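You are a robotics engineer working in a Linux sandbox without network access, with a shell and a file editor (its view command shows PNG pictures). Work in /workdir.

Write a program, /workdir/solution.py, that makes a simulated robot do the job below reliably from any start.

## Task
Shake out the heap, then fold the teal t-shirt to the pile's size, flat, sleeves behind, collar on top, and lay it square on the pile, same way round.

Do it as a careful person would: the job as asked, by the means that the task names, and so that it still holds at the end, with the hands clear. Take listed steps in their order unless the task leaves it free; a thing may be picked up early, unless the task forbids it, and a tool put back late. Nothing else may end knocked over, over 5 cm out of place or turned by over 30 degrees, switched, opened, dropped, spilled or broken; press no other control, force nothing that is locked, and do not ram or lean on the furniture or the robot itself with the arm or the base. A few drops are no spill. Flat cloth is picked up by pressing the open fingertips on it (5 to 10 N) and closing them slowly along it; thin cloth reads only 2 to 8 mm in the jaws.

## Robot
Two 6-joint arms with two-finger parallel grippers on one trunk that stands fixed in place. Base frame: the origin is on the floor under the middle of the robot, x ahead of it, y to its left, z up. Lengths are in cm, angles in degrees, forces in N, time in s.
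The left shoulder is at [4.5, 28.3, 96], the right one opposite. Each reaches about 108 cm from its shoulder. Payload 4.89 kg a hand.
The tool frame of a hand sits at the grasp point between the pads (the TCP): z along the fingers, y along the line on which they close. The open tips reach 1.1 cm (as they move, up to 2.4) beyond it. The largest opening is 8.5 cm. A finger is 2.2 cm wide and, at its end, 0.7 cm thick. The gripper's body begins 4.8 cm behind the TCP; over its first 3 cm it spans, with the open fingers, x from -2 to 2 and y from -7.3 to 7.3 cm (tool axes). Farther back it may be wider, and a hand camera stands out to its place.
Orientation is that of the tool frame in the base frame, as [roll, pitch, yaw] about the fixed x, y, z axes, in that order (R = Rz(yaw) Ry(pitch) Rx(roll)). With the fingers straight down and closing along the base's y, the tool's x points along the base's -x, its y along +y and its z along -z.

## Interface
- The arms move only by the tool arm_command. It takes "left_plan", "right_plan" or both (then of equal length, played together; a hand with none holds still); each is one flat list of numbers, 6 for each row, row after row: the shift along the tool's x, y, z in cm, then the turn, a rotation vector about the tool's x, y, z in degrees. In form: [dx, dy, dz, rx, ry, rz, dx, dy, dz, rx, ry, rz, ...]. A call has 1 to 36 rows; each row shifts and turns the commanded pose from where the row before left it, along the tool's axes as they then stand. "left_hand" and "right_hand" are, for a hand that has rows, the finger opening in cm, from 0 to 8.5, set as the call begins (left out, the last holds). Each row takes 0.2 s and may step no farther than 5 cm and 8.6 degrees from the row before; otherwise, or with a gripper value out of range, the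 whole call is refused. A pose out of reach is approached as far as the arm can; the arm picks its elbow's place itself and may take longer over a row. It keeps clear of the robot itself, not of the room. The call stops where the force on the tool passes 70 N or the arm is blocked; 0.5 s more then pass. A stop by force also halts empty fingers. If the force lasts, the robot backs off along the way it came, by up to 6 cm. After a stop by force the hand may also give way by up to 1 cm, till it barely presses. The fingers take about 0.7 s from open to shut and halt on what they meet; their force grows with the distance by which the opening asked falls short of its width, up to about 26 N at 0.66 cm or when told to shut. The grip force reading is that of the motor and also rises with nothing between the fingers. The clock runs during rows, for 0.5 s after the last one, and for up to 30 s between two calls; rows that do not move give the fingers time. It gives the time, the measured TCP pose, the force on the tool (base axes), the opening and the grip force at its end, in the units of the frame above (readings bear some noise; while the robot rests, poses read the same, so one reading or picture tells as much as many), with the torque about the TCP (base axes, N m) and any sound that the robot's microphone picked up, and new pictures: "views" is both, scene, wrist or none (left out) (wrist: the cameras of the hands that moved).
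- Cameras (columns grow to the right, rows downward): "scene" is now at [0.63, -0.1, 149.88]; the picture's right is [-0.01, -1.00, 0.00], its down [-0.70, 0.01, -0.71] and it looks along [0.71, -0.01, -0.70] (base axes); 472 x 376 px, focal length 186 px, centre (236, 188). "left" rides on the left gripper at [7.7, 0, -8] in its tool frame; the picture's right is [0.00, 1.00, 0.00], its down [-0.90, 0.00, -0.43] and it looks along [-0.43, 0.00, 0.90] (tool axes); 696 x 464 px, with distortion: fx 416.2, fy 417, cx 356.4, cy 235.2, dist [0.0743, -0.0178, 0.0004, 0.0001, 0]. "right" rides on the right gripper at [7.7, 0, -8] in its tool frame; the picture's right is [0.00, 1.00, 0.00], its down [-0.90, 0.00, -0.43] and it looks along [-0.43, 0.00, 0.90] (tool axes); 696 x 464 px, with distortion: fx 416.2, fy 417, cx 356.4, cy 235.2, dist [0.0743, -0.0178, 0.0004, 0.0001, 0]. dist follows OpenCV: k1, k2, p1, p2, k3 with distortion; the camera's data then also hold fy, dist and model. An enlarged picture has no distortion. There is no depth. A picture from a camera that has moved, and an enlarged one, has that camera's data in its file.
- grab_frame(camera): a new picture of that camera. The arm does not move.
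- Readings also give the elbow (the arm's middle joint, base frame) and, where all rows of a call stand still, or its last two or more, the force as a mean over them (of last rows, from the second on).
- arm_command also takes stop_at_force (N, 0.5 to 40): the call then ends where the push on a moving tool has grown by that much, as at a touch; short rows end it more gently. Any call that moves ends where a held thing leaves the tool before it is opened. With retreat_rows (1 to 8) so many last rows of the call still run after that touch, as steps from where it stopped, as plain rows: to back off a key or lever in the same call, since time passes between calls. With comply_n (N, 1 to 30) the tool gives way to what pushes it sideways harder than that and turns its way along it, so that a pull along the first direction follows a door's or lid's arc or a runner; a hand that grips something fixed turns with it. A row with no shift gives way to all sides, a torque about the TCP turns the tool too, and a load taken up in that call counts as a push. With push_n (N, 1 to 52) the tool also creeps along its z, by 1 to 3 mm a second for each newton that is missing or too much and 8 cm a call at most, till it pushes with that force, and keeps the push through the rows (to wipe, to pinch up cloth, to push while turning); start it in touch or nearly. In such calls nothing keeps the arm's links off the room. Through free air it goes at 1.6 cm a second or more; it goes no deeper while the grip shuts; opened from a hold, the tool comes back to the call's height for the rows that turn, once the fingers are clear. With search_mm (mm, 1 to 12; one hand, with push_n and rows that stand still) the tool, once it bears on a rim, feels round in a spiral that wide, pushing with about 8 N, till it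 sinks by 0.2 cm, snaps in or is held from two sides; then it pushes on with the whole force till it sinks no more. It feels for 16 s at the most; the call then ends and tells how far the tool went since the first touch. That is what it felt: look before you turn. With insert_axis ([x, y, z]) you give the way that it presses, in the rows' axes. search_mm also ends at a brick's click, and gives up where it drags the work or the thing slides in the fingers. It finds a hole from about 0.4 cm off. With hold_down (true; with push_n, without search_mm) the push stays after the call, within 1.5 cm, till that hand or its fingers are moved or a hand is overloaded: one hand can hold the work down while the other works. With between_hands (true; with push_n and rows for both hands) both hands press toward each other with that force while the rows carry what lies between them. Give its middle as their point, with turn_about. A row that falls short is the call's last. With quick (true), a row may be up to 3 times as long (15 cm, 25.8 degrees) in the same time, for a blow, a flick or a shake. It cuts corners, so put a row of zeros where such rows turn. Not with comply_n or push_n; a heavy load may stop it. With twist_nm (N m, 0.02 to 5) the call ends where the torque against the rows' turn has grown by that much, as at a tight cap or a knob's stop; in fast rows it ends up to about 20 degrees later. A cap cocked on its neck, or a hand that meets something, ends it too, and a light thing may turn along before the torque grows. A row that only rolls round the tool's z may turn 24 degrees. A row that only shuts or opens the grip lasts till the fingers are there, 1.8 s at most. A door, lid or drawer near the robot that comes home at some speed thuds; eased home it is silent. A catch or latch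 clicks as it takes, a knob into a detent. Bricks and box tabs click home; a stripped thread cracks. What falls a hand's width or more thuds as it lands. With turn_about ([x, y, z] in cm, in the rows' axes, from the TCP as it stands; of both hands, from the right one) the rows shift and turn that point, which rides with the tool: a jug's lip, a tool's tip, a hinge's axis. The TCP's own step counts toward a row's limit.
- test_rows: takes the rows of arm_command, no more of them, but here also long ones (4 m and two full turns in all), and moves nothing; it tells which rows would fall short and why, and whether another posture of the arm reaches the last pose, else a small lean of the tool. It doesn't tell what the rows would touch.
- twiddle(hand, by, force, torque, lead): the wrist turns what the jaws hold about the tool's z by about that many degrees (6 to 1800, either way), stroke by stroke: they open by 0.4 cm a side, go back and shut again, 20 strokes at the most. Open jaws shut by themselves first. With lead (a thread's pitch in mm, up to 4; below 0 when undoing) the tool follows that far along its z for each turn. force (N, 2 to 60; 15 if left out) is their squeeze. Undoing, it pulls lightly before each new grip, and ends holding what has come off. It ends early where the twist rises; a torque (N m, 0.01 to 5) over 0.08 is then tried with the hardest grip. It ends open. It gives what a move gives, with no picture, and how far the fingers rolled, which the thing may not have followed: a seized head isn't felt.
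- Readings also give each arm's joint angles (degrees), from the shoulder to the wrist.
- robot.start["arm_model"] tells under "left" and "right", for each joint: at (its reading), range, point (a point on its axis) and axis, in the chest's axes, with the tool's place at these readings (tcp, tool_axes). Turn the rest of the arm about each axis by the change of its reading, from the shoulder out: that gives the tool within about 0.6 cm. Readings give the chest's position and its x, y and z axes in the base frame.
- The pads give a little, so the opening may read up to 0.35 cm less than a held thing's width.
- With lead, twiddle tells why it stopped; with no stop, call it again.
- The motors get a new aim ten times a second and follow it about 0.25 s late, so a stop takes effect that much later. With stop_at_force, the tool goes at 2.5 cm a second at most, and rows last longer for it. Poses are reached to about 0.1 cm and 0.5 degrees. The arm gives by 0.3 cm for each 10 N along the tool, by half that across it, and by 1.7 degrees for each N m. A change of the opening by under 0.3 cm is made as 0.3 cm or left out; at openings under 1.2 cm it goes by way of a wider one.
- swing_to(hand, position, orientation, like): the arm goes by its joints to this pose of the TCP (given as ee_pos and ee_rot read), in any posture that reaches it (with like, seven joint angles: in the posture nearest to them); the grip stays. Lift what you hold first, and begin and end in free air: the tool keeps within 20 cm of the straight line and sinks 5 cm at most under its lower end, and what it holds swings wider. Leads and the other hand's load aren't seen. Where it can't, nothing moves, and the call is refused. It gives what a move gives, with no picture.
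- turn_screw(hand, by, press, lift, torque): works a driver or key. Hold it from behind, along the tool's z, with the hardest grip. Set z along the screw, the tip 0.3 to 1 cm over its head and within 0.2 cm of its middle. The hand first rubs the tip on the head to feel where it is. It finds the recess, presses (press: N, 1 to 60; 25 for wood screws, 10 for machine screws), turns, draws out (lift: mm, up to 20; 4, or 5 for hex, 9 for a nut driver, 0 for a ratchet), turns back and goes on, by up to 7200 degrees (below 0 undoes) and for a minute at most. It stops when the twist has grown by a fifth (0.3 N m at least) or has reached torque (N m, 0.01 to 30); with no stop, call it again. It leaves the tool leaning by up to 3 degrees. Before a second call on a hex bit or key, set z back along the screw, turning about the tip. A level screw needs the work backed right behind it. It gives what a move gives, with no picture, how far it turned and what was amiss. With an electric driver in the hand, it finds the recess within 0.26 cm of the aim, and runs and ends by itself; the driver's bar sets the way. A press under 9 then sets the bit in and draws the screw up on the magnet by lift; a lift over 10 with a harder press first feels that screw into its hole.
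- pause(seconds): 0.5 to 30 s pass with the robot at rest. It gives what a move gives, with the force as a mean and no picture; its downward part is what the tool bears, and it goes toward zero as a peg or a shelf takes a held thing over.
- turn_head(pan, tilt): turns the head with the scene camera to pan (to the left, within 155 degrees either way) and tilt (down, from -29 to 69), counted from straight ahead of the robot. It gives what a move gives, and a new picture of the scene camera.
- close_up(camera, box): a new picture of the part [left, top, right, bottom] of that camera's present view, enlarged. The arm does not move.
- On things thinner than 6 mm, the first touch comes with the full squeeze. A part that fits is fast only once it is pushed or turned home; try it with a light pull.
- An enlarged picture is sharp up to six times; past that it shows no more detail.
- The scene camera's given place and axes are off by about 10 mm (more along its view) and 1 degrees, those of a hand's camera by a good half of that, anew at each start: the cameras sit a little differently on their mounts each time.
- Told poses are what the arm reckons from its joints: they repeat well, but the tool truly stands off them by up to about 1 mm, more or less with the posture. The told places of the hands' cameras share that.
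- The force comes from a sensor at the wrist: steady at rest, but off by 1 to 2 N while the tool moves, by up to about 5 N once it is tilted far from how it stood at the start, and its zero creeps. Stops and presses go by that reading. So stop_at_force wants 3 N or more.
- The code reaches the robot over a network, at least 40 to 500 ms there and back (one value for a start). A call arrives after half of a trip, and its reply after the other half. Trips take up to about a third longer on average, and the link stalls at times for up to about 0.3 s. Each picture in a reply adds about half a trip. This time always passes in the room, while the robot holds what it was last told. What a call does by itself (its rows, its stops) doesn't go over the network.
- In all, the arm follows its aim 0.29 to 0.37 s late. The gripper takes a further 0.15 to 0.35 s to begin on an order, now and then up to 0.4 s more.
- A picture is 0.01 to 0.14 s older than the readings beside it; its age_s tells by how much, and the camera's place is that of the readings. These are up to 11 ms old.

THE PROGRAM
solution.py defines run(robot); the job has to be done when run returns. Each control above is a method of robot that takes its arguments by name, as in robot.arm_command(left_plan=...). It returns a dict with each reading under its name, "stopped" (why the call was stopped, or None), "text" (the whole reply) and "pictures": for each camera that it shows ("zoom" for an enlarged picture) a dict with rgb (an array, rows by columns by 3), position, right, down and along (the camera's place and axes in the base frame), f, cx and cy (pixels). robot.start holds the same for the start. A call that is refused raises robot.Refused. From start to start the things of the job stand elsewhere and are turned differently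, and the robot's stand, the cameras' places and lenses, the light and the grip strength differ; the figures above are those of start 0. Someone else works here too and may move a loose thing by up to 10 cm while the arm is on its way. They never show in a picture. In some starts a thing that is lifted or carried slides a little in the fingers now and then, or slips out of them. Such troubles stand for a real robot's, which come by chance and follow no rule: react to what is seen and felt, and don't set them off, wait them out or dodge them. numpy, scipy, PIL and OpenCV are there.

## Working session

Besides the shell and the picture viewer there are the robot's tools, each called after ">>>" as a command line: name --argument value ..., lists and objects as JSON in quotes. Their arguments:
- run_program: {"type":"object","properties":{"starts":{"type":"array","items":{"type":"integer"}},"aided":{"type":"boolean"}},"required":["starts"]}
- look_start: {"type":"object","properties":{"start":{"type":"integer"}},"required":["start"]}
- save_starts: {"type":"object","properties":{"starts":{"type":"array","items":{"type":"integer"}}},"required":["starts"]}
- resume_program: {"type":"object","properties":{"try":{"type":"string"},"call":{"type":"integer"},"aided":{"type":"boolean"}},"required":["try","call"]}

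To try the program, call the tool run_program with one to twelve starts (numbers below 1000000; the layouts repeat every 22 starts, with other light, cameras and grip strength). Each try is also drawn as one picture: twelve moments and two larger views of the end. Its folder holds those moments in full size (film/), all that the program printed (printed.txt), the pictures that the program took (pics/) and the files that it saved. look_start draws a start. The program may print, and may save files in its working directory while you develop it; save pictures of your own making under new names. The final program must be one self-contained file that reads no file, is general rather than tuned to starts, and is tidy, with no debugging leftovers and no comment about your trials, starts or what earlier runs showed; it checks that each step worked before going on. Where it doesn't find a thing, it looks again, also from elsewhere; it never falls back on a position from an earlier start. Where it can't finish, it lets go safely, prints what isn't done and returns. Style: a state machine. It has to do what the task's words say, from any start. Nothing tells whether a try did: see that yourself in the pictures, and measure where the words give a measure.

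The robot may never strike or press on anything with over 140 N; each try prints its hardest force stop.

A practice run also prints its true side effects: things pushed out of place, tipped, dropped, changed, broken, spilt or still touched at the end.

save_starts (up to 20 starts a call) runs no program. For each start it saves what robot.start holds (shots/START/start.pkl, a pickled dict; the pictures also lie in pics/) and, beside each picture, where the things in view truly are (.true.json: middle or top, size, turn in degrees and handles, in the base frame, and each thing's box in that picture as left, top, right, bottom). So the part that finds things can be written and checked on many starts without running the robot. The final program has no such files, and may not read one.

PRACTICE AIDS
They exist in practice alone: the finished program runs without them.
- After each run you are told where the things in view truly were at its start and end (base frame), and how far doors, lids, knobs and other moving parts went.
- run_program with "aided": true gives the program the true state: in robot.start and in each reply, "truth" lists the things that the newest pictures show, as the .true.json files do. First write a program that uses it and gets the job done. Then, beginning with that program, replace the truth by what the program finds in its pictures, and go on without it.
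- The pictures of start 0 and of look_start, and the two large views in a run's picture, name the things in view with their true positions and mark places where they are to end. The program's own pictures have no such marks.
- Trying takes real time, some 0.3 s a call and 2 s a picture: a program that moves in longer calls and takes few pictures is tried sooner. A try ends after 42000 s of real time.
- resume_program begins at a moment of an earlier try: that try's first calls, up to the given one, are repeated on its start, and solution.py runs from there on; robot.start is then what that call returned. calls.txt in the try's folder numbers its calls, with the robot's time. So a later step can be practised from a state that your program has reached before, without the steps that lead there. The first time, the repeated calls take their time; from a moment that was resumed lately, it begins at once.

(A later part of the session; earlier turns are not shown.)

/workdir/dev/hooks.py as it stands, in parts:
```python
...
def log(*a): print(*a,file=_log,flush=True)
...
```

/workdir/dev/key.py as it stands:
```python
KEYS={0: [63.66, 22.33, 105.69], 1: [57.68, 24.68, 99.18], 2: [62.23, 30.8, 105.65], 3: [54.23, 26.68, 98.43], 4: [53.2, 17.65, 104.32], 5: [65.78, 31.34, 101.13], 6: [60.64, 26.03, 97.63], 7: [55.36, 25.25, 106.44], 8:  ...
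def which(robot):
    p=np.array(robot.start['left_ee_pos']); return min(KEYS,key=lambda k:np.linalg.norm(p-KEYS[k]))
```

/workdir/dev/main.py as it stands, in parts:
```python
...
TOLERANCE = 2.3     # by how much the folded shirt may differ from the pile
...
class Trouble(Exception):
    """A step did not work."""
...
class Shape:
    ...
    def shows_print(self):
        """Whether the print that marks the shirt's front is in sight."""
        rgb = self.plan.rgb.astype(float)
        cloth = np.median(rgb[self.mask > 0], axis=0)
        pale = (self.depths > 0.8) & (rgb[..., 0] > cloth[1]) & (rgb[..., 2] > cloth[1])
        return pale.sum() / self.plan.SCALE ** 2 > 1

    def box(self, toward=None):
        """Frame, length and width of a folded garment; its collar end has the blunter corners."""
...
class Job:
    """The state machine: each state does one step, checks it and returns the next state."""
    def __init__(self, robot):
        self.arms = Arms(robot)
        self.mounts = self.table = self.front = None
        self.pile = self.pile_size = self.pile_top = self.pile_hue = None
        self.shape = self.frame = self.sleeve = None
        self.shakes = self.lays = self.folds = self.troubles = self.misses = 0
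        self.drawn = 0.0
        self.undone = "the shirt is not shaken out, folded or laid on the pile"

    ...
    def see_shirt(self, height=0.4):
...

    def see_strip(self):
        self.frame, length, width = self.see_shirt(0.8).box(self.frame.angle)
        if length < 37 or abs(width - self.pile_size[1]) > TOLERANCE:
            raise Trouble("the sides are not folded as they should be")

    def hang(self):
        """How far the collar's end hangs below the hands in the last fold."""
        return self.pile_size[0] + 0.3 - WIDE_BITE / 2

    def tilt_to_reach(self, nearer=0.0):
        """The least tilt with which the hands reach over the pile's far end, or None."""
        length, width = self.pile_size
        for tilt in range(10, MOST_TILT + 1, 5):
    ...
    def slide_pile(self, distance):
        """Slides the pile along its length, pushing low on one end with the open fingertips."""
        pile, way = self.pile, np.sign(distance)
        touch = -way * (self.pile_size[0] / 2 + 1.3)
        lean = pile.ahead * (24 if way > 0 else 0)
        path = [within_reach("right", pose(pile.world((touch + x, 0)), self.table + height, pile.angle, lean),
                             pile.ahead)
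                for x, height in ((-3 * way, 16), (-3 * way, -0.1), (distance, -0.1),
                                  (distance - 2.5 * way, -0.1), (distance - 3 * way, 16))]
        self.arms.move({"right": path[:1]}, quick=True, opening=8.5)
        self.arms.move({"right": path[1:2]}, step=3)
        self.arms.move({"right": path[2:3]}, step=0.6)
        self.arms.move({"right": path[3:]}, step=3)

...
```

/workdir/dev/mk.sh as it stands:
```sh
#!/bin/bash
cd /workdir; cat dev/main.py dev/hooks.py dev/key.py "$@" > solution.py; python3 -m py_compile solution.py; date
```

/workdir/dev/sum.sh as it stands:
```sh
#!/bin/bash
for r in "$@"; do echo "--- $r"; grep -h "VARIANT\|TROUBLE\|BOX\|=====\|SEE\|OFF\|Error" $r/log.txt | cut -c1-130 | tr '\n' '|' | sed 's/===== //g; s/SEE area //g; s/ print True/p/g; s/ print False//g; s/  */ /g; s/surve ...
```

>>> run_program --starts '[0,1,3,6,8,10,11,14,15,17,20,21]' --aided true

```text
start 0: the program ran to its end; ended at 56 s after 30 calls; force stops 0; side effects: none; picture: runs/020_start0/film.png
truly, at the start (base frame, cm): small teal t-shirt middle [73.5, 2.5, 76.2], its own corners (two of the hem, then the upper outer ends) [[67.4, 2.1, 73.1], [70.9, 1.5, 73.2], [76.9, -6.7, 73.1], [68.4, 10.0, 73.1]], the middle of its top edge [83.2, 0.7, 73.2], 21% lying open; folded small t-shirt middle [87.8, -32.7, 76.1], turned -66.0 degrees
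truly, at the end (base frame, cm): small teal t-shirt middle [73.5, 2.5, 76.2], its own corners (two of the hem, then the upper outer ends) [[67.4, 2.1, 73.1], [70.9, 1.5, 73.2], [76.9, -6.7, 73.1], [68.4, 10.0, 73.1]], the middle of its top edge [83.2, 0.7, 73.2], 21% lying open; folded small t-shirt middle [87.8, -32.7, 76.1], turned -66.0 degrees; narrow chimney middle [70.0, -70.5, 76.5], turned -90.0 degrees; folded small t-shirt middle [87.5, -32.6, 74.0], turned -68.0 degrees; pan ring middle [87.5, -67.0, 74.2], turned -70.0 degrees

start 1: the program ran to its end; ended at 101 s after 48 calls; force stops 0; side effects: none; picture: runs/020_start1/film.png
truly, at the start (base frame, cm): small teal t-shirt middle [73.5, 2.5, 76.2], its own corners (two of the hem, then the upper outer ends) [[67.4, 2.1, 73.1], [70.9, 1.5, 73.2], [76.9, -6.7, 73.1], [68.4, 10.0, 73.1]], the middle of its top edge [83.2, 0.7, 73.2], 21% lying open; folded small t-shirt middle [90.4, -28.5, 76.1], turned -109.0 degrees; folded small t-shirt middle [90.2, -27.9, 74.0], turned -112.0 degrees; narrow chimney middle [70.0, -70.5, 76.5], turned -90.0 degrees
truly, at the end (base frame, cm): small teal t-shirt middle [73.5, 2.5, 76.2], its own corners (two of the hem, then the upper outer ends) [[67.4, 2.1, 73.1], [70.9, 1.5, 73.2], [76.9, -6.7, 73.1], [68.4, 10.0, 73.1]], the middle of its top edge [83.2, 0.7, 73.2], 21% lying open; folded small t-shirt middle [89.0, -27.9, 76.1], turned -104.0 degrees

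start 3: the program ran to its end; ended at 52 s after 30 calls; force stops 0; side effects: none; picture: runs/020_start3/film.png
truly, at the start (base frame, cm): small teal t-shirt middle [73.5, 2.5, 76.2], its own corners (two of the hem, then the upper outer ends) [[67.4, 2.1, 73.1], [70.9, 1.5, 73.2], [76.9, -6.7, 73.1], [68.4, 10.0, 73.1]], the middle of its top edge [83.2, 0.7, 73.2], 21% lying open; folded small t-shirt middle [77.6, -40.1, 76.1], turned -88.0 degrees; folded small t-shirt middle [77.4, -39.7, 74.0], turned -91.0 degrees
truly, at the end (base frame, cm): small teal t-shirt middle [73.5, 2.5, 76.2], its own corners (two of the hem, then the upper outer ends) [[67.4, 2.1, 73.1], [70.9, 1.5, 73.2], [76.9, -6.7, 73.1], [68.4, 10.0, 73.1]], the middle of its top edge [83.2, 0.7, 73.2], 21% lying open; folded small t-shirt middle [77.6, -40.1, 76.1], turned -88.0 degrees; folded small t-shirt middle [77.4, -39.7, 74.0], turned -91.0 degrees; pan ring middle [87.5, -67.0, 74.2], turned -70.0 degrees

start 6: the program crashed; ended at 76 s after 43 calls; force stops 0; side effects: none; picture: runs/020_start6/film.png
truly, at the start (base frame, cm): small teal t-shirt middle [73.5, 2.5, 76.2], its own corners (two of the hem, then the upper outer ends) [[67.4, 2.1, 73.1], [70.9, 1.5, 73.2], [76.9, -6.7, 73.1], [68.4, 10.0, 73.1]], the middle of its top edge [83.2, 0.7, 73.2], 21% lying open; folded small t-shirt middle [81.4, -38.6, 76.1], turned -113.0 degrees; folded small t-shirt middle [81.2, -37.7, 74.0], turned -116.0 degrees
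truly, at the end (base frame, cm): small teal t-shirt middle [73.5, 2.5, 76.2], its own corners (two of the hem, then the upper outer ends) [[67.4, 2.1, 73.1], [70.9, 1.5, 73.2], [76.9, -6.7, 73.1], [68.4, 10.0, 73.1]], the middle of its top edge [83.2, 0.7, 73.2], 21% lying open; folded small t-shirt middle [80.1, -37.5, 74.0], turned -109.0 degrees; folded small t-shirt middle [80.2, -38.0, 76.1], turned -107.0 degrees; pan ring middle [87.5, -67.0, 74.2], turned -70.0 degrees
Traceback (most recent call last):
  File "solution.py", line 1047, in run
    job.put_pile_back(); e=job.pile; job.see_pile(); log('BACK',e.local(job.pile.origin),round(job.pile.angle-e.angle,1))
    ~~~~~~~~~~~~~~~~~^^
  File "solution.py", line 1004, in g
    try: return f(self)
                ~^^^^^^
  File "solution.py", line 905, in put_pile_back
    self.slide_pile(distance)
    ~~~~~~~~~~~~~~~^^^^^^^^^^
  File "solution.py", line 840, in slide_pile
    self.arms.move({"right": path[3:]}, step=3)
    ~~~~~~~~~~~~~~^^^^^^^^^^^^^^^^^^^^^^^^^^^^^
  File "solution.py", line 234, in move
    self.play({hand: path[1:] + path[-1:] * rest for hand, path in paths.items()},
    ~~~~~~~~~^^^^^^^^^^^^^^^^^^^^^^^^^^^^^^^^^^^^^^^^^^^^^^^^^^^^^^^^^^^^^^^^^^^^^
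  File "solution.py", line 210, in play
    raise Trouble(stopped or "a hand fell short of its aim")
<run_path>.Trouble: stopped in row 3 (right hand): the held thing left the tool; the commanded pose is now the measured one

start 8: the program ran to its end; ended at 86 s after 48 calls; force stops 0; side effects: none; picture: runs/020_start8/film.png
truly, at the start (base frame, cm): small teal t-shirt middle [73.5, 2.5, 76.2], its own corners (two of the hem, then the upper outer ends) [[67.4, 2.1, 73.1], [70.9, 1.5, 73.2], [76.9, -6.7, 73.1], [68.4, 10.0, 73.1]], the middle of its top edge [83.2, 0.7, 73.2], 21% lying open; folded small t-shirt middle [85.6, -36.2, 76.1], turned -71.0 degrees; folded small t-shirt middle [85.4, -35.6, 74.0], turned -74.0 degrees
truly, at the end (base frame, cm): small teal t-shirt middle [73.5, 2.5, 76.2], its own corners (two of the hem, then the upper outer ends) [[67.4, 2.1, 73.1], [70.9, 1.5, 73.2], [76.9, -6.7, 73.1], [68.4, 10.0, 73.1]], the middle of its top edge [83.2, 0.7, 73.2], 21% lying open; folded small t-shirt middle [84.2, -36.7, 76.1], turned -70.0 degrees

start 10: the program ran to its end; ended at 86 s after 48 calls; force stops 0; side effects: none; picture: runs/020_start10/film.png
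truly, at the start (base frame, cm): small teal t-shirt middle [73.5, 2.5, 76.2], its own corners (two of the hem, then the upper outer ends) [[67.3, 2.1, 73.1], [70.9, 1.6, 73.2], [76.9, -6.7, 73.1], [68.4, 10.0, 73.1]], the middle of its top edge [83.2, 0.8, 73.2], 21% lying open; folded small t-shirt middle [82.4, -38.3, 76.1], turned -94.0 degrees; folded small t-shirt middle [82.3, -38.4, 74.0], turned -97.0 degrees
truly, at the end (base frame, cm): small teal t-shirt middle [73.5, 2.5, 76.2], its own corners (two of the hem, then the upper outer ends) [[67.3, 2.1, 73.1], [70.9, 1.6, 73.2], [76.9, -6.7, 73.1], [68.4, 10.0, 73.1]], the middle of its top edge [83.2, 0.8, 73.2], 21% lying open; folded small t-shirt middle [81.2, -38.5, 76.1], turned -92.0 degrees; folded small t-shirt middle [81.7, -38.4, 74.0], turned -94.0 degrees

start 11: the program ran to its end; ended at 95 s after 48 calls; force stops 0; side effects: none; picture: runs/020_start11/film.png
truly, at the start (base frame, cm): small teal t-shirt middle [73.5, 2.5, 76.2], its own corners (two of the hem, then the upper outer ends) [[67.4, 2.1, 73.1], [70.9, 1.5, 73.2], [76.9, -6.7, 73.1], [68.4, 10.0, 73.1]], the middle of its top edge [83.2, 0.7, 73.2], 21% lying open; folded small t-shirt middle [83.0, -40.9, 76.1], turned -98.0 degrees; folded small t-shirt middle [82.8, -41.1, 74.0], turned -101.0 degrees
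truly, at the end (base frame, cm): small teal t-shirt middle [73.5, 2.5, 76.2], its own corners (two of the hem, then the upper outer ends) [[67.4, 2.1, 73.1], [70.9, 1.5, 73.2], [76.9, -6.7, 73.1], [68.4, 10.0, 73.1]], the middle of its top edge [83.2, 0.7, 73.2], 21% lying open; folded small t-shirt middle [81.5, -40.8, 76.1], turned -92.0 degrees

start 14: the program ran to its end; ended at 101 s after 48 calls; force stops 0; side effects: none; picture: runs/020_start14/film.png
truly, at the start (base frame, cm): small teal t-shirt middle [73.5, 2.5, 76.2], its own corners (two of the hem, then the upper outer ends) [[67.4, 2.1, 73.1], [70.9, 1.5, 73.2], [76.9, -6.7, 73.1], [68.4, 10.0, 73.1]], the middle of its top edge [83.2, 0.7, 73.2], 21% lying open; folded small t-shirt middle [90.1, -35.6, 76.1], turned -99.0 degrees; folded small t-shirt middle [90.0, -35.8, 74.0], turned -101.0 degrees; narrow chimney middle [70.0, -70.5, 76.5], turned -90.0 degrees
truly, at the end (base frame, cm): small teal t-shirt middle [73.5, 2.5, 76.2], its own corners (two of the hem, then the upper outer ends) [[67.4, 2.1, 73.1], [70.9, 1.5, 73.2], [76.9, -6.7, 73.1], [68.4, 10.0, 73.1]], the middle of its top edge [83.2, 0.7, 73.2], 21% lying open; folded small t-shirt middle [88.7, -35.0, 76.1], turned -90.0 degrees

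start 15: the program ran to its end; ended at 94 s after 48 calls; force stops 0; side effects: none; picture: runs/020_start15/film.png
truly, at the start (base frame, cm): small teal t-shirt middle [73.5, 2.5, 76.2], its own corners (two of the hem, then the upper outer ends) [[67.4, 2.1, 73.1], [70.9, 1.5, 73.2], [76.9, -6.7, 73.1], [68.4, 10.0, 73.1]], the middle of its top edge [83.2, 0.7, 73.2], 21% lying open; folded small t-shirt middle [83.3, -41.3, 76.1], turned -79.0 degrees; folded small t-shirt middle [83.3, -40.4, 74.0], turned -82.0 degrees
truly, at the end (base frame, cm): small teal t-shirt middle [73.5, 2.5, 76.2], its own corners (two of the hem, then the upper outer ends) [[67.4, 2.1, 73.1], [70.9, 1.5, 73.2], [76.9, -6.7, 73.1], [68.4, 10.0, 73.1]], the middle of its top edge [83.2, 0.7, 73.2], 21% lying open; folded small t-shirt middle [81.8, -41.7, 76.1], turned -76.0 degrees

start 17: the program ran to its end; ended at 91 s after 48 calls; force stops 0; side effects: none; picture: runs/020_start17/film.png
truly, at the start (base frame, cm): small teal t-shirt middle [73.5, 2.5, 76.2], its own corners (two of the hem, then the upper outer ends) [[67.4, 2.1, 73.1], [70.9, 1.5, 73.2], [76.9, -6.7, 73.1], [68.4, 10.0, 73.1]], the middle of its top edge [83.2, 0.7, 73.2], 21% lying open; folded small t-shirt middle [79.2, -39.8, 76.1], turned -107.0 degrees; folded small t-shirt middle [79.0, -39.4, 74.0], turned -109.0 degrees
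truly, at the end (base frame, cm): small teal t-shirt middle [73.5, 2.5, 76.2], its own corners (two of the hem, then the upper outer ends) [[67.4, 2.1, 73.1], [70.9, 1.5, 73.2], [76.9, -6.7, 73.1], [68.4, 10.0, 73.1]], the middle of its top edge [83.2, 0.7, 73.2], 21% lying open; folded small t-shirt middle [77.8, -39.4, 76.1], turned -103.0 degrees

start 20: the program ran to its end; ended at 54 s after 30 calls; force stops 0; side effects: none; picture: runs/020_start20/film.png
truly, at the start (base frame, cm): small teal t-shirt middle [73.5, 2.5, 76.2], its own corners (two of the hem, then the upper outer ends) [[67.4, 2.1, 73.1], [70.9, 1.5, 73.2], [76.9, -6.7, 73.1], [68.4, 10.0, 73.1]], the middle of its top edge [83.2, 0.7, 73.2], 21% lying open
truly, at the end (base frame, cm): small teal t-shirt middle [73.5, 2.5, 76.2], its own corners (two of the hem, then the upper outer ends) [[67.4, 2.1, 73.1], [70.9, 1.5, 73.2], [76.9, -6.7, 73.1], [68.4, 10.0, 73.1]], the middle of its top edge [83.2, 0.7, 73.2], 21% lying open; folded small t-shirt middle [90.7, -26.9, 76.1], turned -66.0 degrees; folded small t-shirt middle [90.4, -26.8, 74.0], turned -68.0 degrees; pan ring middle [87.5, -67.0, 74.2], turned -70.0 degrees

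start 21: the program ran to its end; ended at 94 s after 48 calls; force stops 0; side effects: none; picture: runs/020_start21/film.png
truly, at the start (base frame, cm): small teal t-shirt middle [73.5, 2.5, 76.2], its own corners (two of the hem, then the upper outer ends) [[67.4, 2.1, 73.1], [70.9, 1.5, 73.2], [76.9, -6.7, 73.1], [68.4, 10.0, 73.1]], the middle of its top edge [83.2, 0.7, 73.2], 21% lying open; folded small t-shirt middle [89.2, -25.5, 76.1], turned -102.0 degrees; folded small t-shirt middle [89.0, -25.4, 74.0], turned -105.0 degrees
truly, at the end (base frame, cm): small teal t-shirt middle [73.5, 2.4, 76.2], its own corners (two of the hem, then the upper outer ends) [[67.4, 2.1, 73.1], [70.9, 1.5, 73.2], [76.9, -6.7, 73.1], [68.4, 10.0, 73.1]], the middle of its top edge [83.2, 0.7, 73.2], 21% lying open; folded small t-shirt middle [87.7, -25.2, 76.1], turned -100.0 degrees
```

```bash
cd /workdir; for s in 14 6; do cut -c1-250 runs/020_start$s/log.txt | grep -v grab_frame; echo; done; grep -h "BACK\|TROUBLE\|TEXT" runs/020*/log.txt | cut -c1-300; grep -H "^PILE" runs/020*/log.txt | sed 's/runs.//; s/.log.txt//; s/.name.: .folded small t-shirt.,//; s/.size.*yaw/yaw/; s/.tilt.: 0.*//'
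```

```text
===== survey
[1] t=1.9 real=1 l:[ 66.   22.1 116.   -0.1  -0.   -0. ] w8.51 f[0.0, 0.5, -0.2] r:[ 66. -26. 116.   0.  -0.  -0.] w8.51 f[0.1, 0.2, 0.0] 
[4] t=5.1 real=1 l:[ 78.   26.  116.  -89.8  -0.2  -0.1] w8.51 f[-0.1, 0.1, -0.2] r:[ 78.  -29.9 116.   89.8  -0.2   0.1] w8.51 f[-0.1, 0.1, 0.1] 
[7] t=8.4 real=1 l:[  71.5   10.6  128.  -172.3   25.1    3.5] w8.51 f[0.8, 0.3, 0.2] r:[ 75.7 -29.  128.1 157.   23.2 -10. ] w8.51 f[1.3, 0.9, -1.0] 
[10] t=14.8 real=3 l:[ 53.9  36.  104.9   0.1   0.2  -0.2] w8.51 f[0.0, 0.0, 0.4] 
[11] t=16.4 real=1 r:[ 75.7 -29.  127.9 157.   23.2  -9.9] w8.51 f[0.9, 1.0, -0.9] 
[13] t=19.6 real=2 r:[ 89.8 -35.4  87.9   0.2  -0.3   0.1] w0.0 f[0.1, 0.5, 0.5] 
[14] t=25.4 real=4 r:[ 89.7 -35.3  76.8   0.3  -0.3   0.1] w0.0 f[-1.1, 0.4, 1.6] stopped in row 13 (right hand): the force on the tool changed by as much as was asked; the commanded pose now lies on the row's line, as far along as the tool got
[15] t=27.1 real=3 r:[ 89.6 -35.3  86.8   0.3  -0.3   0.1] w0.0 f[-0.1, 0.3, -0.2] 
[16] t=29.9 real=2 r:[ 87.5 -34.4 117.  153.3  22.7 -11.2] w8.51 f[1.4, 1.2, -1.2] 
PILE 72.92 59.4 [ 90.1 -35.5] -8.7 [22.8 18.8] 76.77 drawn 0.0 tilt None {'name': 'folded small t-shirt', 'centre': [90.1, -35.6, 76.1], 'size': [18.9, 22.9, 2.1], 'yaw': -99.0, 'tilt': 0, 'foot_top_z': [75.1, 77.2]}
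===== draw_pile_near
[19] t=32.3 real=1 l:[ 54.1  36.  104.9  -0.    0.1  -0.2] w8.51 f[0.0, -0.1, 0.3] 
[20] t=34.2 real=1 r:[ 75.7 -29.1 128.  156.6  22.6  -9.9] w8.51 f[1.2, 1.3, -0.9] 
[22] t=36.5 real=1 r:[ 87.6 -34.2 116.9 153.7  22.8 -11. ] w8.51 f[2.0, 1.2, -0.3] 
[24] t=40.0 real=2 r:[105.3 -37.9  88.9  -8.6  21.6  -3.2] w8.51 f[1.1, 1.2, -1.0] 
[25] t=42.2 real=1 r:[105.5 -37.8  72.9  -8.5  18.   -2.6] w8.51 f[0.3, 0.6, -0.4] 
[26] t=47.0 real=6 r:[ 93.6 -36.1  72.8  -8.2  -0.   -0.2] w8.51 f[0.5, -0.1, -0.1] 
[27] t=49.4 real=2 r:[ 96.5 -36.4  88.9  -8.2   2.6  -0.2] w8.51 f[0.2, 0.0, 0.1] 
[28] t=50.8 real=1 l:[ 54.   36.  104.9   0.    0.1   0.3] w8.51 f[0.3, 0.3, -0.2] 
[29] t=53.9 real=2 r:[ 75.6 -28.9 127.8 157.1  23.1  -9.9] w8.51 f[1.5, 1.2, -0.4] 
[31] t=56.2 real=1 r:[ 78.2 -33.6 116.9 153.2  22.4 -11.4] w8.51 f[0.8, 0.9, -0.8] 
PILE 72.92 59.4 [ 80.6 -34.7] -6.6 [22.7 18.8] 76.77 drawn 9.3 tilt 40 {'name': 'folded small t-shirt', 'centre': [80.7, -34.8, 76.1], 'size': [18.9, 22.9, 2.1], 'yaw': -97.0, 'tilt': 0, 'foot_top_z': [75.1, 77.2]}
===== fold_in_half
[33] t=59.8 real=2 l:[  71.6   10.7  127.9 -172.4   24.7    3. ] w8.51 f[0.8, 0.7, -0.3] r:[ 75.6 -29.  128.  156.9  22.9  -9.5] w8.51 f[1.6, 0.8, -0.8] 
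[34] t=62.9 real=2 l:[ 80.4  26.1  85.  -89.7  -0.1 -23.8] w0.63 f[-0.2, -0.9, 1.7] r:[80.7 11.6 84.8 90.1  0.1  9.9] w0.63 f[-0.3, 0.3, -0.2] 
[35] t=70.3 real=5 l:[ 89.4 -28.7  99.1 -78.2  39.5 -43.8] w0.63 f[0.5, 0.0, 1.9] r:[ 87.6 -42.9  99.1  70.7  45.3  23. ] w0.63 f[0.9, 2.2, -1.9] 
[36] t=74.3 real=3 l:[ 73.6 -26.8  79.3 -85.6  48.8 -23.6] w0.63 f[1.0, 0.5, 1.3] r:[ 71.9 -41.   79.4  78.5  50.5   1.5] w0.63 f[1.6, 2.5, -1.5] 
[37] t=76.2 real=1 l:[ 73.6 -26.8  79.3 -85.5  48.9 -23.4] w3.23 f[0.9, 0.6, 1.0] r:[ 71.8 -40.9  79.3  78.5  50.5   1.4] w3.23 f[1.7, 2.1, -1.6] 
[38] t=79.0 real=2 l:[ 64.8 -22.6  86.2 -85.5  48.9 -23.5] w3.23 f[1.3, 0.2, 0.7] r:[ 62.6 -41.2  86.9  78.5  50.5   1.4] w3.23 f[1.7, 2.1, -1.6] 
BOX [103.5  19. ] 0 [-43.   -9.3] [0.  9.3]
[39] t=81.8 real=2 l:[ 54.1  36.  104.8   0.    0.1   0. ] w3.23 f[0.5, 0.0, 0.1] 
===== put_pile_back
[40] t=83.8 real=1 r:[ 65.1 -32.8  89.   -6.8  23.8  -2.8] w8.48 f[1.2, 0.9, -0.6] 
[41] t=86.1 real=1 r:[ 65.2 -32.9  72.8  -6.4  23.9  -2.7] w8.48 f[1.0, 0.4, -1.2] 
[42] t=91.4 real=6 r:[ 77.1 -34.2  73.   -6.1  24.1  -2.2] w8.61 f[-3.6, 1.6, 5.7] 
[43] t=93.8 real=2 r:[ 74.5 -34.   88.6  -7.   23.6  -3.1] w8.48 f[0.3, 0.5, -1.2] 
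[44] t=95.2 real=1 l:[ 54.   36.  104.9   0.   -0.    0.1] w3.23 f[0.3, -0.2, -0.4] 
[45] t=98.3 real=2 r:[ 75.7 -28.9 127.9 157.1  22.9  -9.8] w8.48 f[1.2, 1.0, -1.0] 
[47] t=100.6 real=1 r:[ 86.2 -33.8 117.  153.6  22.3 -11.2] w8.48 f[1.2, 1.1, -0.4] 
BACK [-1.5  0.6] 7.1

===== survey
[1] t=1.7 real=1 l:[ 65.9  22.  116.   -0.1   0.    0. ] w8.53 f[-0.3, 0.6, -0.5] r:[ 66.  -26.  116.   -0.1  -0.   -0.1] w8.53 f[-0.2, 0.9, -0.4] 
[4] t=3.8 real=1 l:[ 78.1  26.  116.  -89.9  -0.1  -0.1] w8.53 f[-0.1, -0.1, -0.4] r:[ 78.  -29.9 116.   90.1  -0.2  -0. ] w8.53 f[0.5, 0.6, 0.0] 
[7] t=5.9 real=1 l:[  71.5   10.6  127.9 -172.3   24.9    3.5] w8.53 f[-0.3, -0.2, 0.4] r:[ 75.8 -29.1 127.9 157.   23.   -9.9] w8.53 f[-0.4, 1.1, 0.0] 
[10] t=11.1 real=3 l:[ 54.   36.  104.9   0.2   0.1  -0.1] w8.53 f[-0.7, -0.5, -0.4] 
[11] t=12.4 real=1 r:[ 75.7 -29.  127.9 156.9  23.   -9.9] w8.53 f[-0.4, 1.2, 0.0] 
[13] t=14.8 real=1 r:[ 81.3 -38.2  87.9   0.1   0.3   0.4] w0.0 f[-0.1, 1.3, 0.3] 
[14] t=20.2 real=4 r:[ 81.4 -38.2  77.1   0.2   0.4   0.4] w0.0 f[0.1, 0.4, -0.7] stopped in row 12 (right hand): the force on the tool changed by as much as was asked; the commanded pose now lies on the row's line, as far along as the tool got
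[15] t=21.4 real=2 r:[ 81.4 -38.2  87.1   0.2   0.4   0.4] w0.0 f[0.2, 1.3, -0.9] 
[16] t=23.9 real=2 r:[ 79.  -37.1 116.9 150.4  21.6 -12.7] w8.53 f[-0.9, -0.1, -1.5] 
PILE 72.91 60.1 [ 81.3 -38.5] -22.7 [22.7 18.6] 77.08 drawn 0.0 tilt None {'name': 'folded small t-shirt', 'centre': [81.4, -38.6, 76.1], 'size': [18.9, 22.9, 2.1], 'yaw': -113.0, 'tilt': 0, 'foot_top_z': [75.1, 77.2]}
===== draw_pile_near
[19] t=25.2 real=1 l:[ 54.   36.  104.9   0.1   0.1   0. ] w8.53 f[-1.1, 0.1, 0.5] 
[20] t=26.7 real=1 r:[ 75.7 -29.  127.9 157.   23.1  -9.7] w8.53 f[-0.3, 1.2, -0.6] 
[22] t=28.4 real=1 r:[ 78.8 -37.2 116.9 150.2  21.6 -12.1] w8.53 f[-0.2, 0.8, 0.0] 
[24] t=31.2 real=2 r:[ 95.6 -44.6  89.  -22.7   0.7  -0.8] w8.53 f[0.7, -1.0, -0.2] 
[25] t=33.0 real=1 r:[ 95.8 -44.5  72.9 -22.7   0.2   0.2] w8.53 f[0.3, 0.3, -0.5] 
[26] t=37.1 real=5 r:[ 86.8 -40.8  72.9 -22.7  -0.1   0.3] w8.53 f[0.6, -0.4, -0.4] 
[27] t=39.2 real=2 r:[ 89.6 -42.1  88.8 -22.7  -0.2  -0.2] w8.53 f[0.6, 0.4, 0.0] 
[28] t=40.3 real=1 l:[ 54.   36.  104.9   0.    0.1   0. ] w8.53 f[-0.3, 0.2, 0.3] 
[29] t=43.0 real=2 r:[ 75.6 -29.  127.9 157.2  23.   -9.8] w8.53 f[-0.4, 1.0, -0.9] 
[31] t=44.8 real=1 r:[ 72.5 -35.2 116.9 151.3  22.2 -12.1] w8.53 f[-1.0, 0.5, 0.1] 
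PILE 72.91 60.1 [ 74.8 -36.4] -20.8 [22.5 18.6] 77.08 drawn 6.8 tilt 40 {'name': 'folded small t-shirt', 'centre': [74.9, -36.5, 76.1], 'size': [18.9, 22.9, 2.1], 'yaw': -111.0, 'tilt': 0, 'foot_top_z': [75.1, 77.2]}
===== fold_in_half
[33] t=47.6 real=2 l:[  71.6   10.6  127.9 -172.4   24.7    3.4] w8.53 f[-0.9, 0.3, -0.3] r:[ 75.7 -29.  128.  156.7  22.9  -9.8] w8.53 f[-0.5, 0.5, -0.6] 
[34] t=50.3 real=2 l:[ 80.7  25.9  84.8 -89.9   0.1 -24.1] w0.68 f[0.4, 1.0, 0.9] r:[80.4 11.8 84.8 90.2 -0.  10.1] w0.6 f[-0.2, 0.3, 0.2] 
[35] t=57.6 real=4 l:[ 84.7 -32.7  99.1 -92.1  27.3 -52.3] w0.68 f[1.8, 1.3, 2.2] r:[ 79.7 -46.1  99.3  56.7  49.3  11.4] w0.6 f[-0.7, 3.4, 0.2] 
[36] t=61.4 real=2 l:[ 70.  -27.1  79.6 -99.6  41.7 -34.6] w0.68 f[0.6, 0.4, 2.3] r:[ 64.9 -40.5  79.6  64.6  49.3 -11. ] w0.6 f[-1.6, 1.4, -0.1] 
[37] t=62.9 real=1 l:[ 70.1 -27.1  79.6 -99.7  41.6 -34.6] w3.16 f[0.8, 0.5, 2.3] r:[ 64.9 -40.5  79.6  64.7  49.3 -11.1] w3.2 f[-1.1, 0.5, 0.6] 
[38] t=65.3 real=2 l:[ 62.5 -20.9  86.6 -99.6  41.7 -34.6] w3.16 f[0.6, 1.0, 2.2] r:[ 55.8 -38.5  87.2  64.7  49.3 -11.1] w3.2 f[-1.0, 2.3, 0.0] 
BOX [103.5  19. ] 0 [-43.   -9.3] [0.  9.3]
[39] t=67.6 real=1 l:[ 54.   36.  105.   -0.1   0.2  -0. ] w3.16 f[-0.9, -0.5, 0.5] 
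===== put_pile_back
[40] t=69.3 real=1 r:[ 60.2 -30.9  88.9 -20.8  22.2  -8.2] w8.53 f[-0.6, 0.8, 0.2] 
[41] t=71.2 real=1 r:[ 60.4 -30.9  72.8 -20.7  22.6  -8.7] w8.53 f[-0.5, 0.8, 0.3] 
[42] t=75.3 real=5 r:[ 69.3 -34.2  73.1 -20.7  22.9  -8.4] w8.63 f[-4.5, 3.8, 7.7] 
[43] t=76.4 real=1 r:[ 67.1 -33.6  76.  -21.1  22.2  -8.6] w8.53 f[-0.5, 1.1, -0.6] stopped in row 3 (right hand): the held thing left the tool; the commanded pose is now the measured one
TROUBLE stopped in row 3 (right hand): the held thing left the tool; the commanded pose is now the measured one

BACK [-1.4  0.5] 3.7
BACK [-1.2  0.1] 1.0
BACK [-1.3  0.3] 4.0
BACK [-1.5  0.6] 7.1
BACK [-1.5  0.3] 1.7
BACK [-1.4  0.3] 2.0
BACK [-1.4  0.2] 1.0
TROUBLE stopped in row 3 (right hand): the held thing left the tool; the commanded pose is now the measured one
BACK [-1.3  0.1] 1.0
020_start0:PILE 73.01 59.5 [ 87.6 -32.8] 24.5 [22.8 18.7] 77.07 drawn 0.0 tilt 25 { 'centre': [87.8, -32.7, 76.1], yaw': -66.0, 
020_start0:PILE 73.01 59.5 [ 87.7 -32.7] 24.5 [22.8 18.7] 77.07 drawn 0.0 tilt 25 { 'centre': [87.8, -32.7, 76.1], yaw': -66.0, 
020_start1:PILE 73.04 59.7 [ 90.1 -28.3] -18.9 [22.6 18.7] 77.1 drawn 0.0 tilt None { 'centre': [90.4, -28.5, 76.1], yaw': -109.0, 
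020_start1:PILE 73.04 59.7 [ 83.4 -26.6] -16.8 [22.6 18.7] 77.1 drawn 6.9 tilt 40 { 'centre': [83.4, -26.7, 76.1], yaw': -107.0, 
020_start10:PILE 72.65 59.9 [ 82.4 -38.2] -3.6 [22.7 18.7] 76.99 drawn 0.0 tilt None { 'centre': [82.5, -38.3, 76.1], yaw': -94.0, 
020_start10:PILE 72.65 59.9 [ 78.4 -38.4] -1.9 [22.6 18.8] 76.99 drawn 4.0 tilt 40 { 'centre': [78.4, -38.5, 76.1], yaw': -92.0, 
020_start11:PILE 72.76 60.1 [ 82.8 -40.7] -7.4 [22.6 18.6] 76.94 drawn 0.0 tilt None { 'centre': [83.0, -40.9, 76.1], yaw': -98.0, 
020_start11:PILE 72.76 60.1 [ 75.8 -40.3] -5.2 [22.5 18.7] 76.94 drawn 7.0 tilt 40 { 'centre': [75.8, -40.6, 76.1], yaw': -96.0, 
020_start14:PILE 72.92 59.4 [ 90.1 -35.5] -8.7 [22.8 18.8] 76.77 drawn 0.0 tilt None { 'centre': [90.1, -35.6, 76.1], yaw': -99.0, 
020_start14:PILE 72.92 59.4 [ 80.6 -34.7] -6.6 [22.7 18.8] 76.77 drawn 9.3 tilt 40 { 'centre': [80.7, -34.8, 76.1], yaw': -97.0, 
020_start15:PILE 73.2 60.2 [ 83.1 -41.3] 11.1 [22.7 18.7] 77.02 drawn 0.0 tilt None { 'centre': [83.3, -41.3, 76.1], yaw': -79.0, 
020_start15:PILE 73.2 60.2 [ 76.9 -43. ] 12.9 [22.7 18.7] 77.02 drawn 6.4 tilt 30 { 'centre': [76.9, -43.1, 76.1], yaw': -77.0, 
020_start17:PILE 73.04 60.4 [ 79.  -39.5] -16.1 [22.6 18.7] 77.0 drawn 0.0 tilt None { 'centre': [79.2, -39.8, 76.1], yaw': -107.0, 
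020_start17:PILE 73.04 60.4 [ 75.1 -38.8] -14.5 [22.5 18.6] 77.0 drawn 4.0 tilt 45 { 'centre': [75.1, -39.0, 76.1], yaw': -105.0, 
020_start20:PILE 73.12 59.7 [ 90.4 -27.1] 25.0 [22.7 18.6] 77.06 drawn 0.0 tilt 30 { 'centre': [90.7, -26.9, 76.1], yaw': -66.0, 
020_start20:PILE 73.12 59.7 [ 90.3 -27. ] 24.8 [22.7 18.6] 77.06 drawn 0.0 tilt 30 { 'centre': [90.7, -26.9, 76.1], yaw': -66.0, 
020_start21:PILE 73.19 59.6 [ 89.  -25.3] -12.1 [22.6 18.6] 77.13 drawn 0.0 tilt None { 'centre': [89.2, -25.5, 76.1], yaw': -103.0, 
020_start21:PILE 73.19 59.6 [ 86.4 -25.1] -10.2 [22.6 18.7] 77.13 drawn 2.5 tilt 40 { 'centre': [86.5, -25.3, 76.1], yaw': -101.0, 
020_start3:PILE 72.76 60.0 [ 77.4 -40.1] 2.9 [22.7 18.7] 77.01 drawn 0.0 tilt 30 { 'centre': [77.6, -40.1, 76.1], yaw': -88.0, 
020_start3:PILE 72.76 60.0 [ 77.5 -40.1] 2.6 [22.7 18.7] 77.01 drawn 0.0 tilt 35 { 'centre': [77.6, -40.1, 76.1], yaw': -88.0, 
020_start6:PILE 72.91 60.1 [ 81.3 -38.5] -22.7 [22.7 18.6] 77.08 drawn 0.0 tilt None { 'centre': [81.4, -38.6, 76.1], yaw': -113.0, 
020_start6:PILE 72.91 60.1 [ 74.8 -36.4] -20.8 [22.5 18.6] 77.08 drawn 6.8 tilt 40 { 'centre': [74.9, -36.5, 76.1], yaw': -111.0, 
020_start8:PILE 73.07 59.9 [ 85.4 -36.1] 19.3 [22.7 18.6] 77.09 drawn 0.0 tilt None { 'centre': [85.6, -36.2, 76.1], yaw': -71.0, 
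020_start8:PILE 73.07 59.9 [ 83.5 -36.9] 20.0 [22.5 18.6] 77.09 drawn 2.1 tilt 20 { 'centre': [83.6, -37.1, 76.1], yaw': -70.0, 
```

View /workdir/runs/020_start14/film.png

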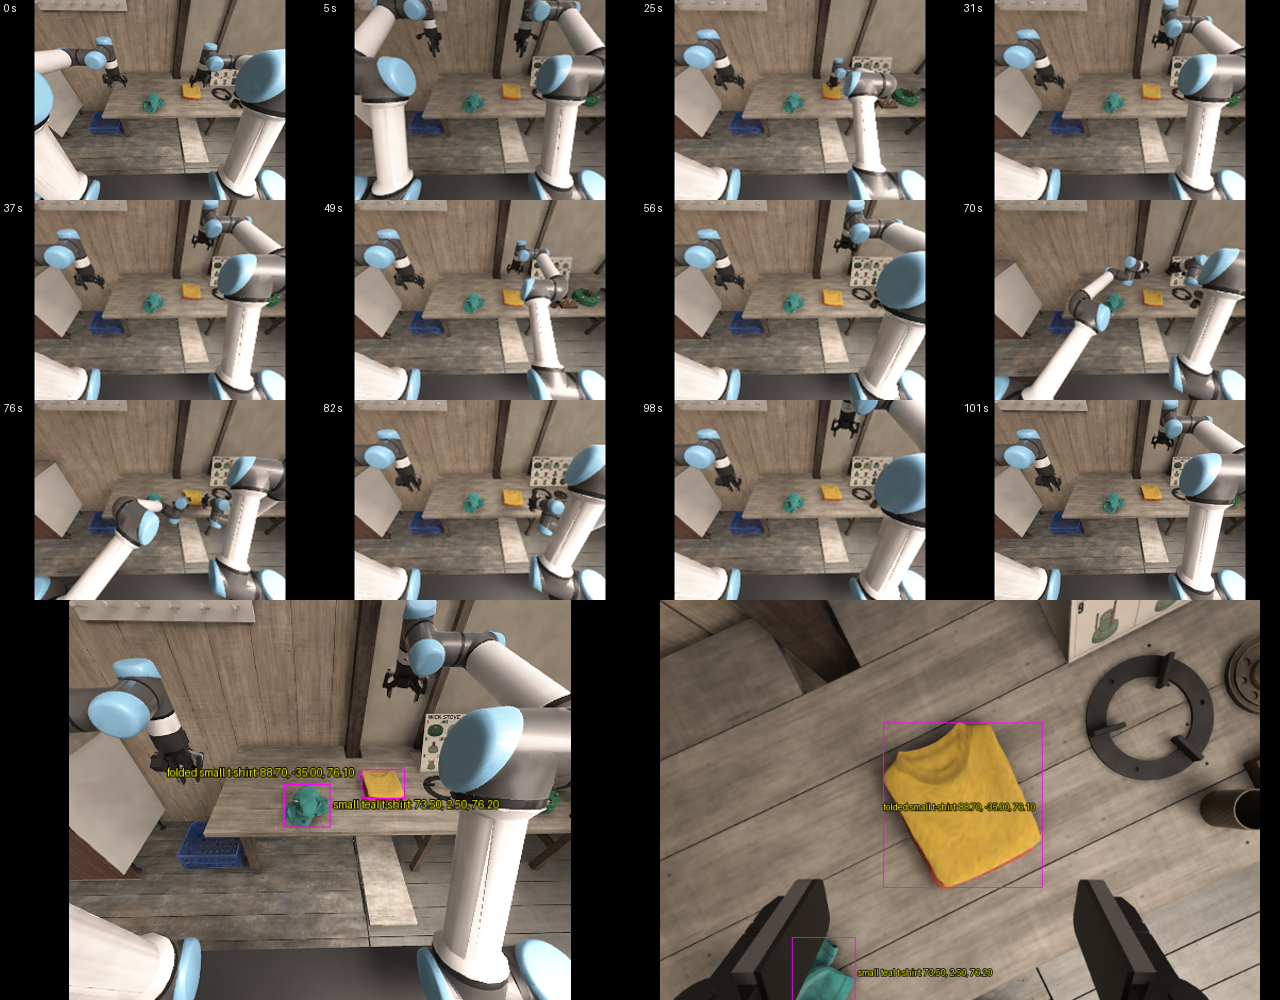

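```bash
cd /workdir; python3 - <<'E'
s=open('dev/main.py').read()
def rep(a,b):
    global s
    assert s.count(a)==1,a
    s=s.replace(a,b)
def between(a,b,new):
    global s
    i=s.index(a); j=s.index(b,i) if b else len(s)
    s=s[:i]+new+s[j:]
rep("(24 if way > 0 else 0)","(20 if way > 0 else 0)")
rep('''((-3 * way, 16), (-3 * way, -0.1), (distance, -0.1),
                                  (distance - 2.5 * way, -0.1), (distance - 3 * way, 16))]''','''((-3 * way, 16), (-3 * way, -0.5), (distance, -0.5),
                                  (distance - 2.5 * way, -0.5), (distance - 3 * way, 16))]''')
between("    def see_strip(self):","    def hang(self):",'''    def see_strip(self):
        if not self.is_strip(self.see_shirt(0.8)):
            raise Trouble("the sides are not folded as they should be")
        self.frame = self.shape.box(0)[0]

    def is_strip(self, shape):
        """Whether the shirt lies face up, lengthwise, with both sides folded under."""
        _, length, width = shape.box(0)
        return (length > 39 and abs(width - self.pile_size[1]) < TOLERANCE
                and shape.area > 0.85 * length * width and shape.shows_print())

''')
rep('''        self.sleeve = None
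        if shape.area > 750:''','''        self.sleeve = None
        if self.is_strip(shape):
            return self.draw_pile_near
        if shape.area > 750:''')
open('dev/main.py','w').write(s)
s=open('dev/hooks.py').read()
s+='''
_run=run
LIMIT=330
def run(robot):
    job=Job(robot); state=job.survey
    while state:
        if job.arms.last['t']>LIMIT-100 and state.__name__ in('shake_out',): log('CUT'); return
        try: state=state()
        except Trouble as trouble: print(f"{state.__name__}: {trouble}"); state=job.recover
'''
open('dev/hooks.py','w').write(s)
E
sed -i 's/VARIANT\\|TROUBLE/VARIANT\\|CUT\\|TROUBLE/' dev/sum.sh; dev/mk.sh
```

```text
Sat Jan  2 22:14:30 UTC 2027
```

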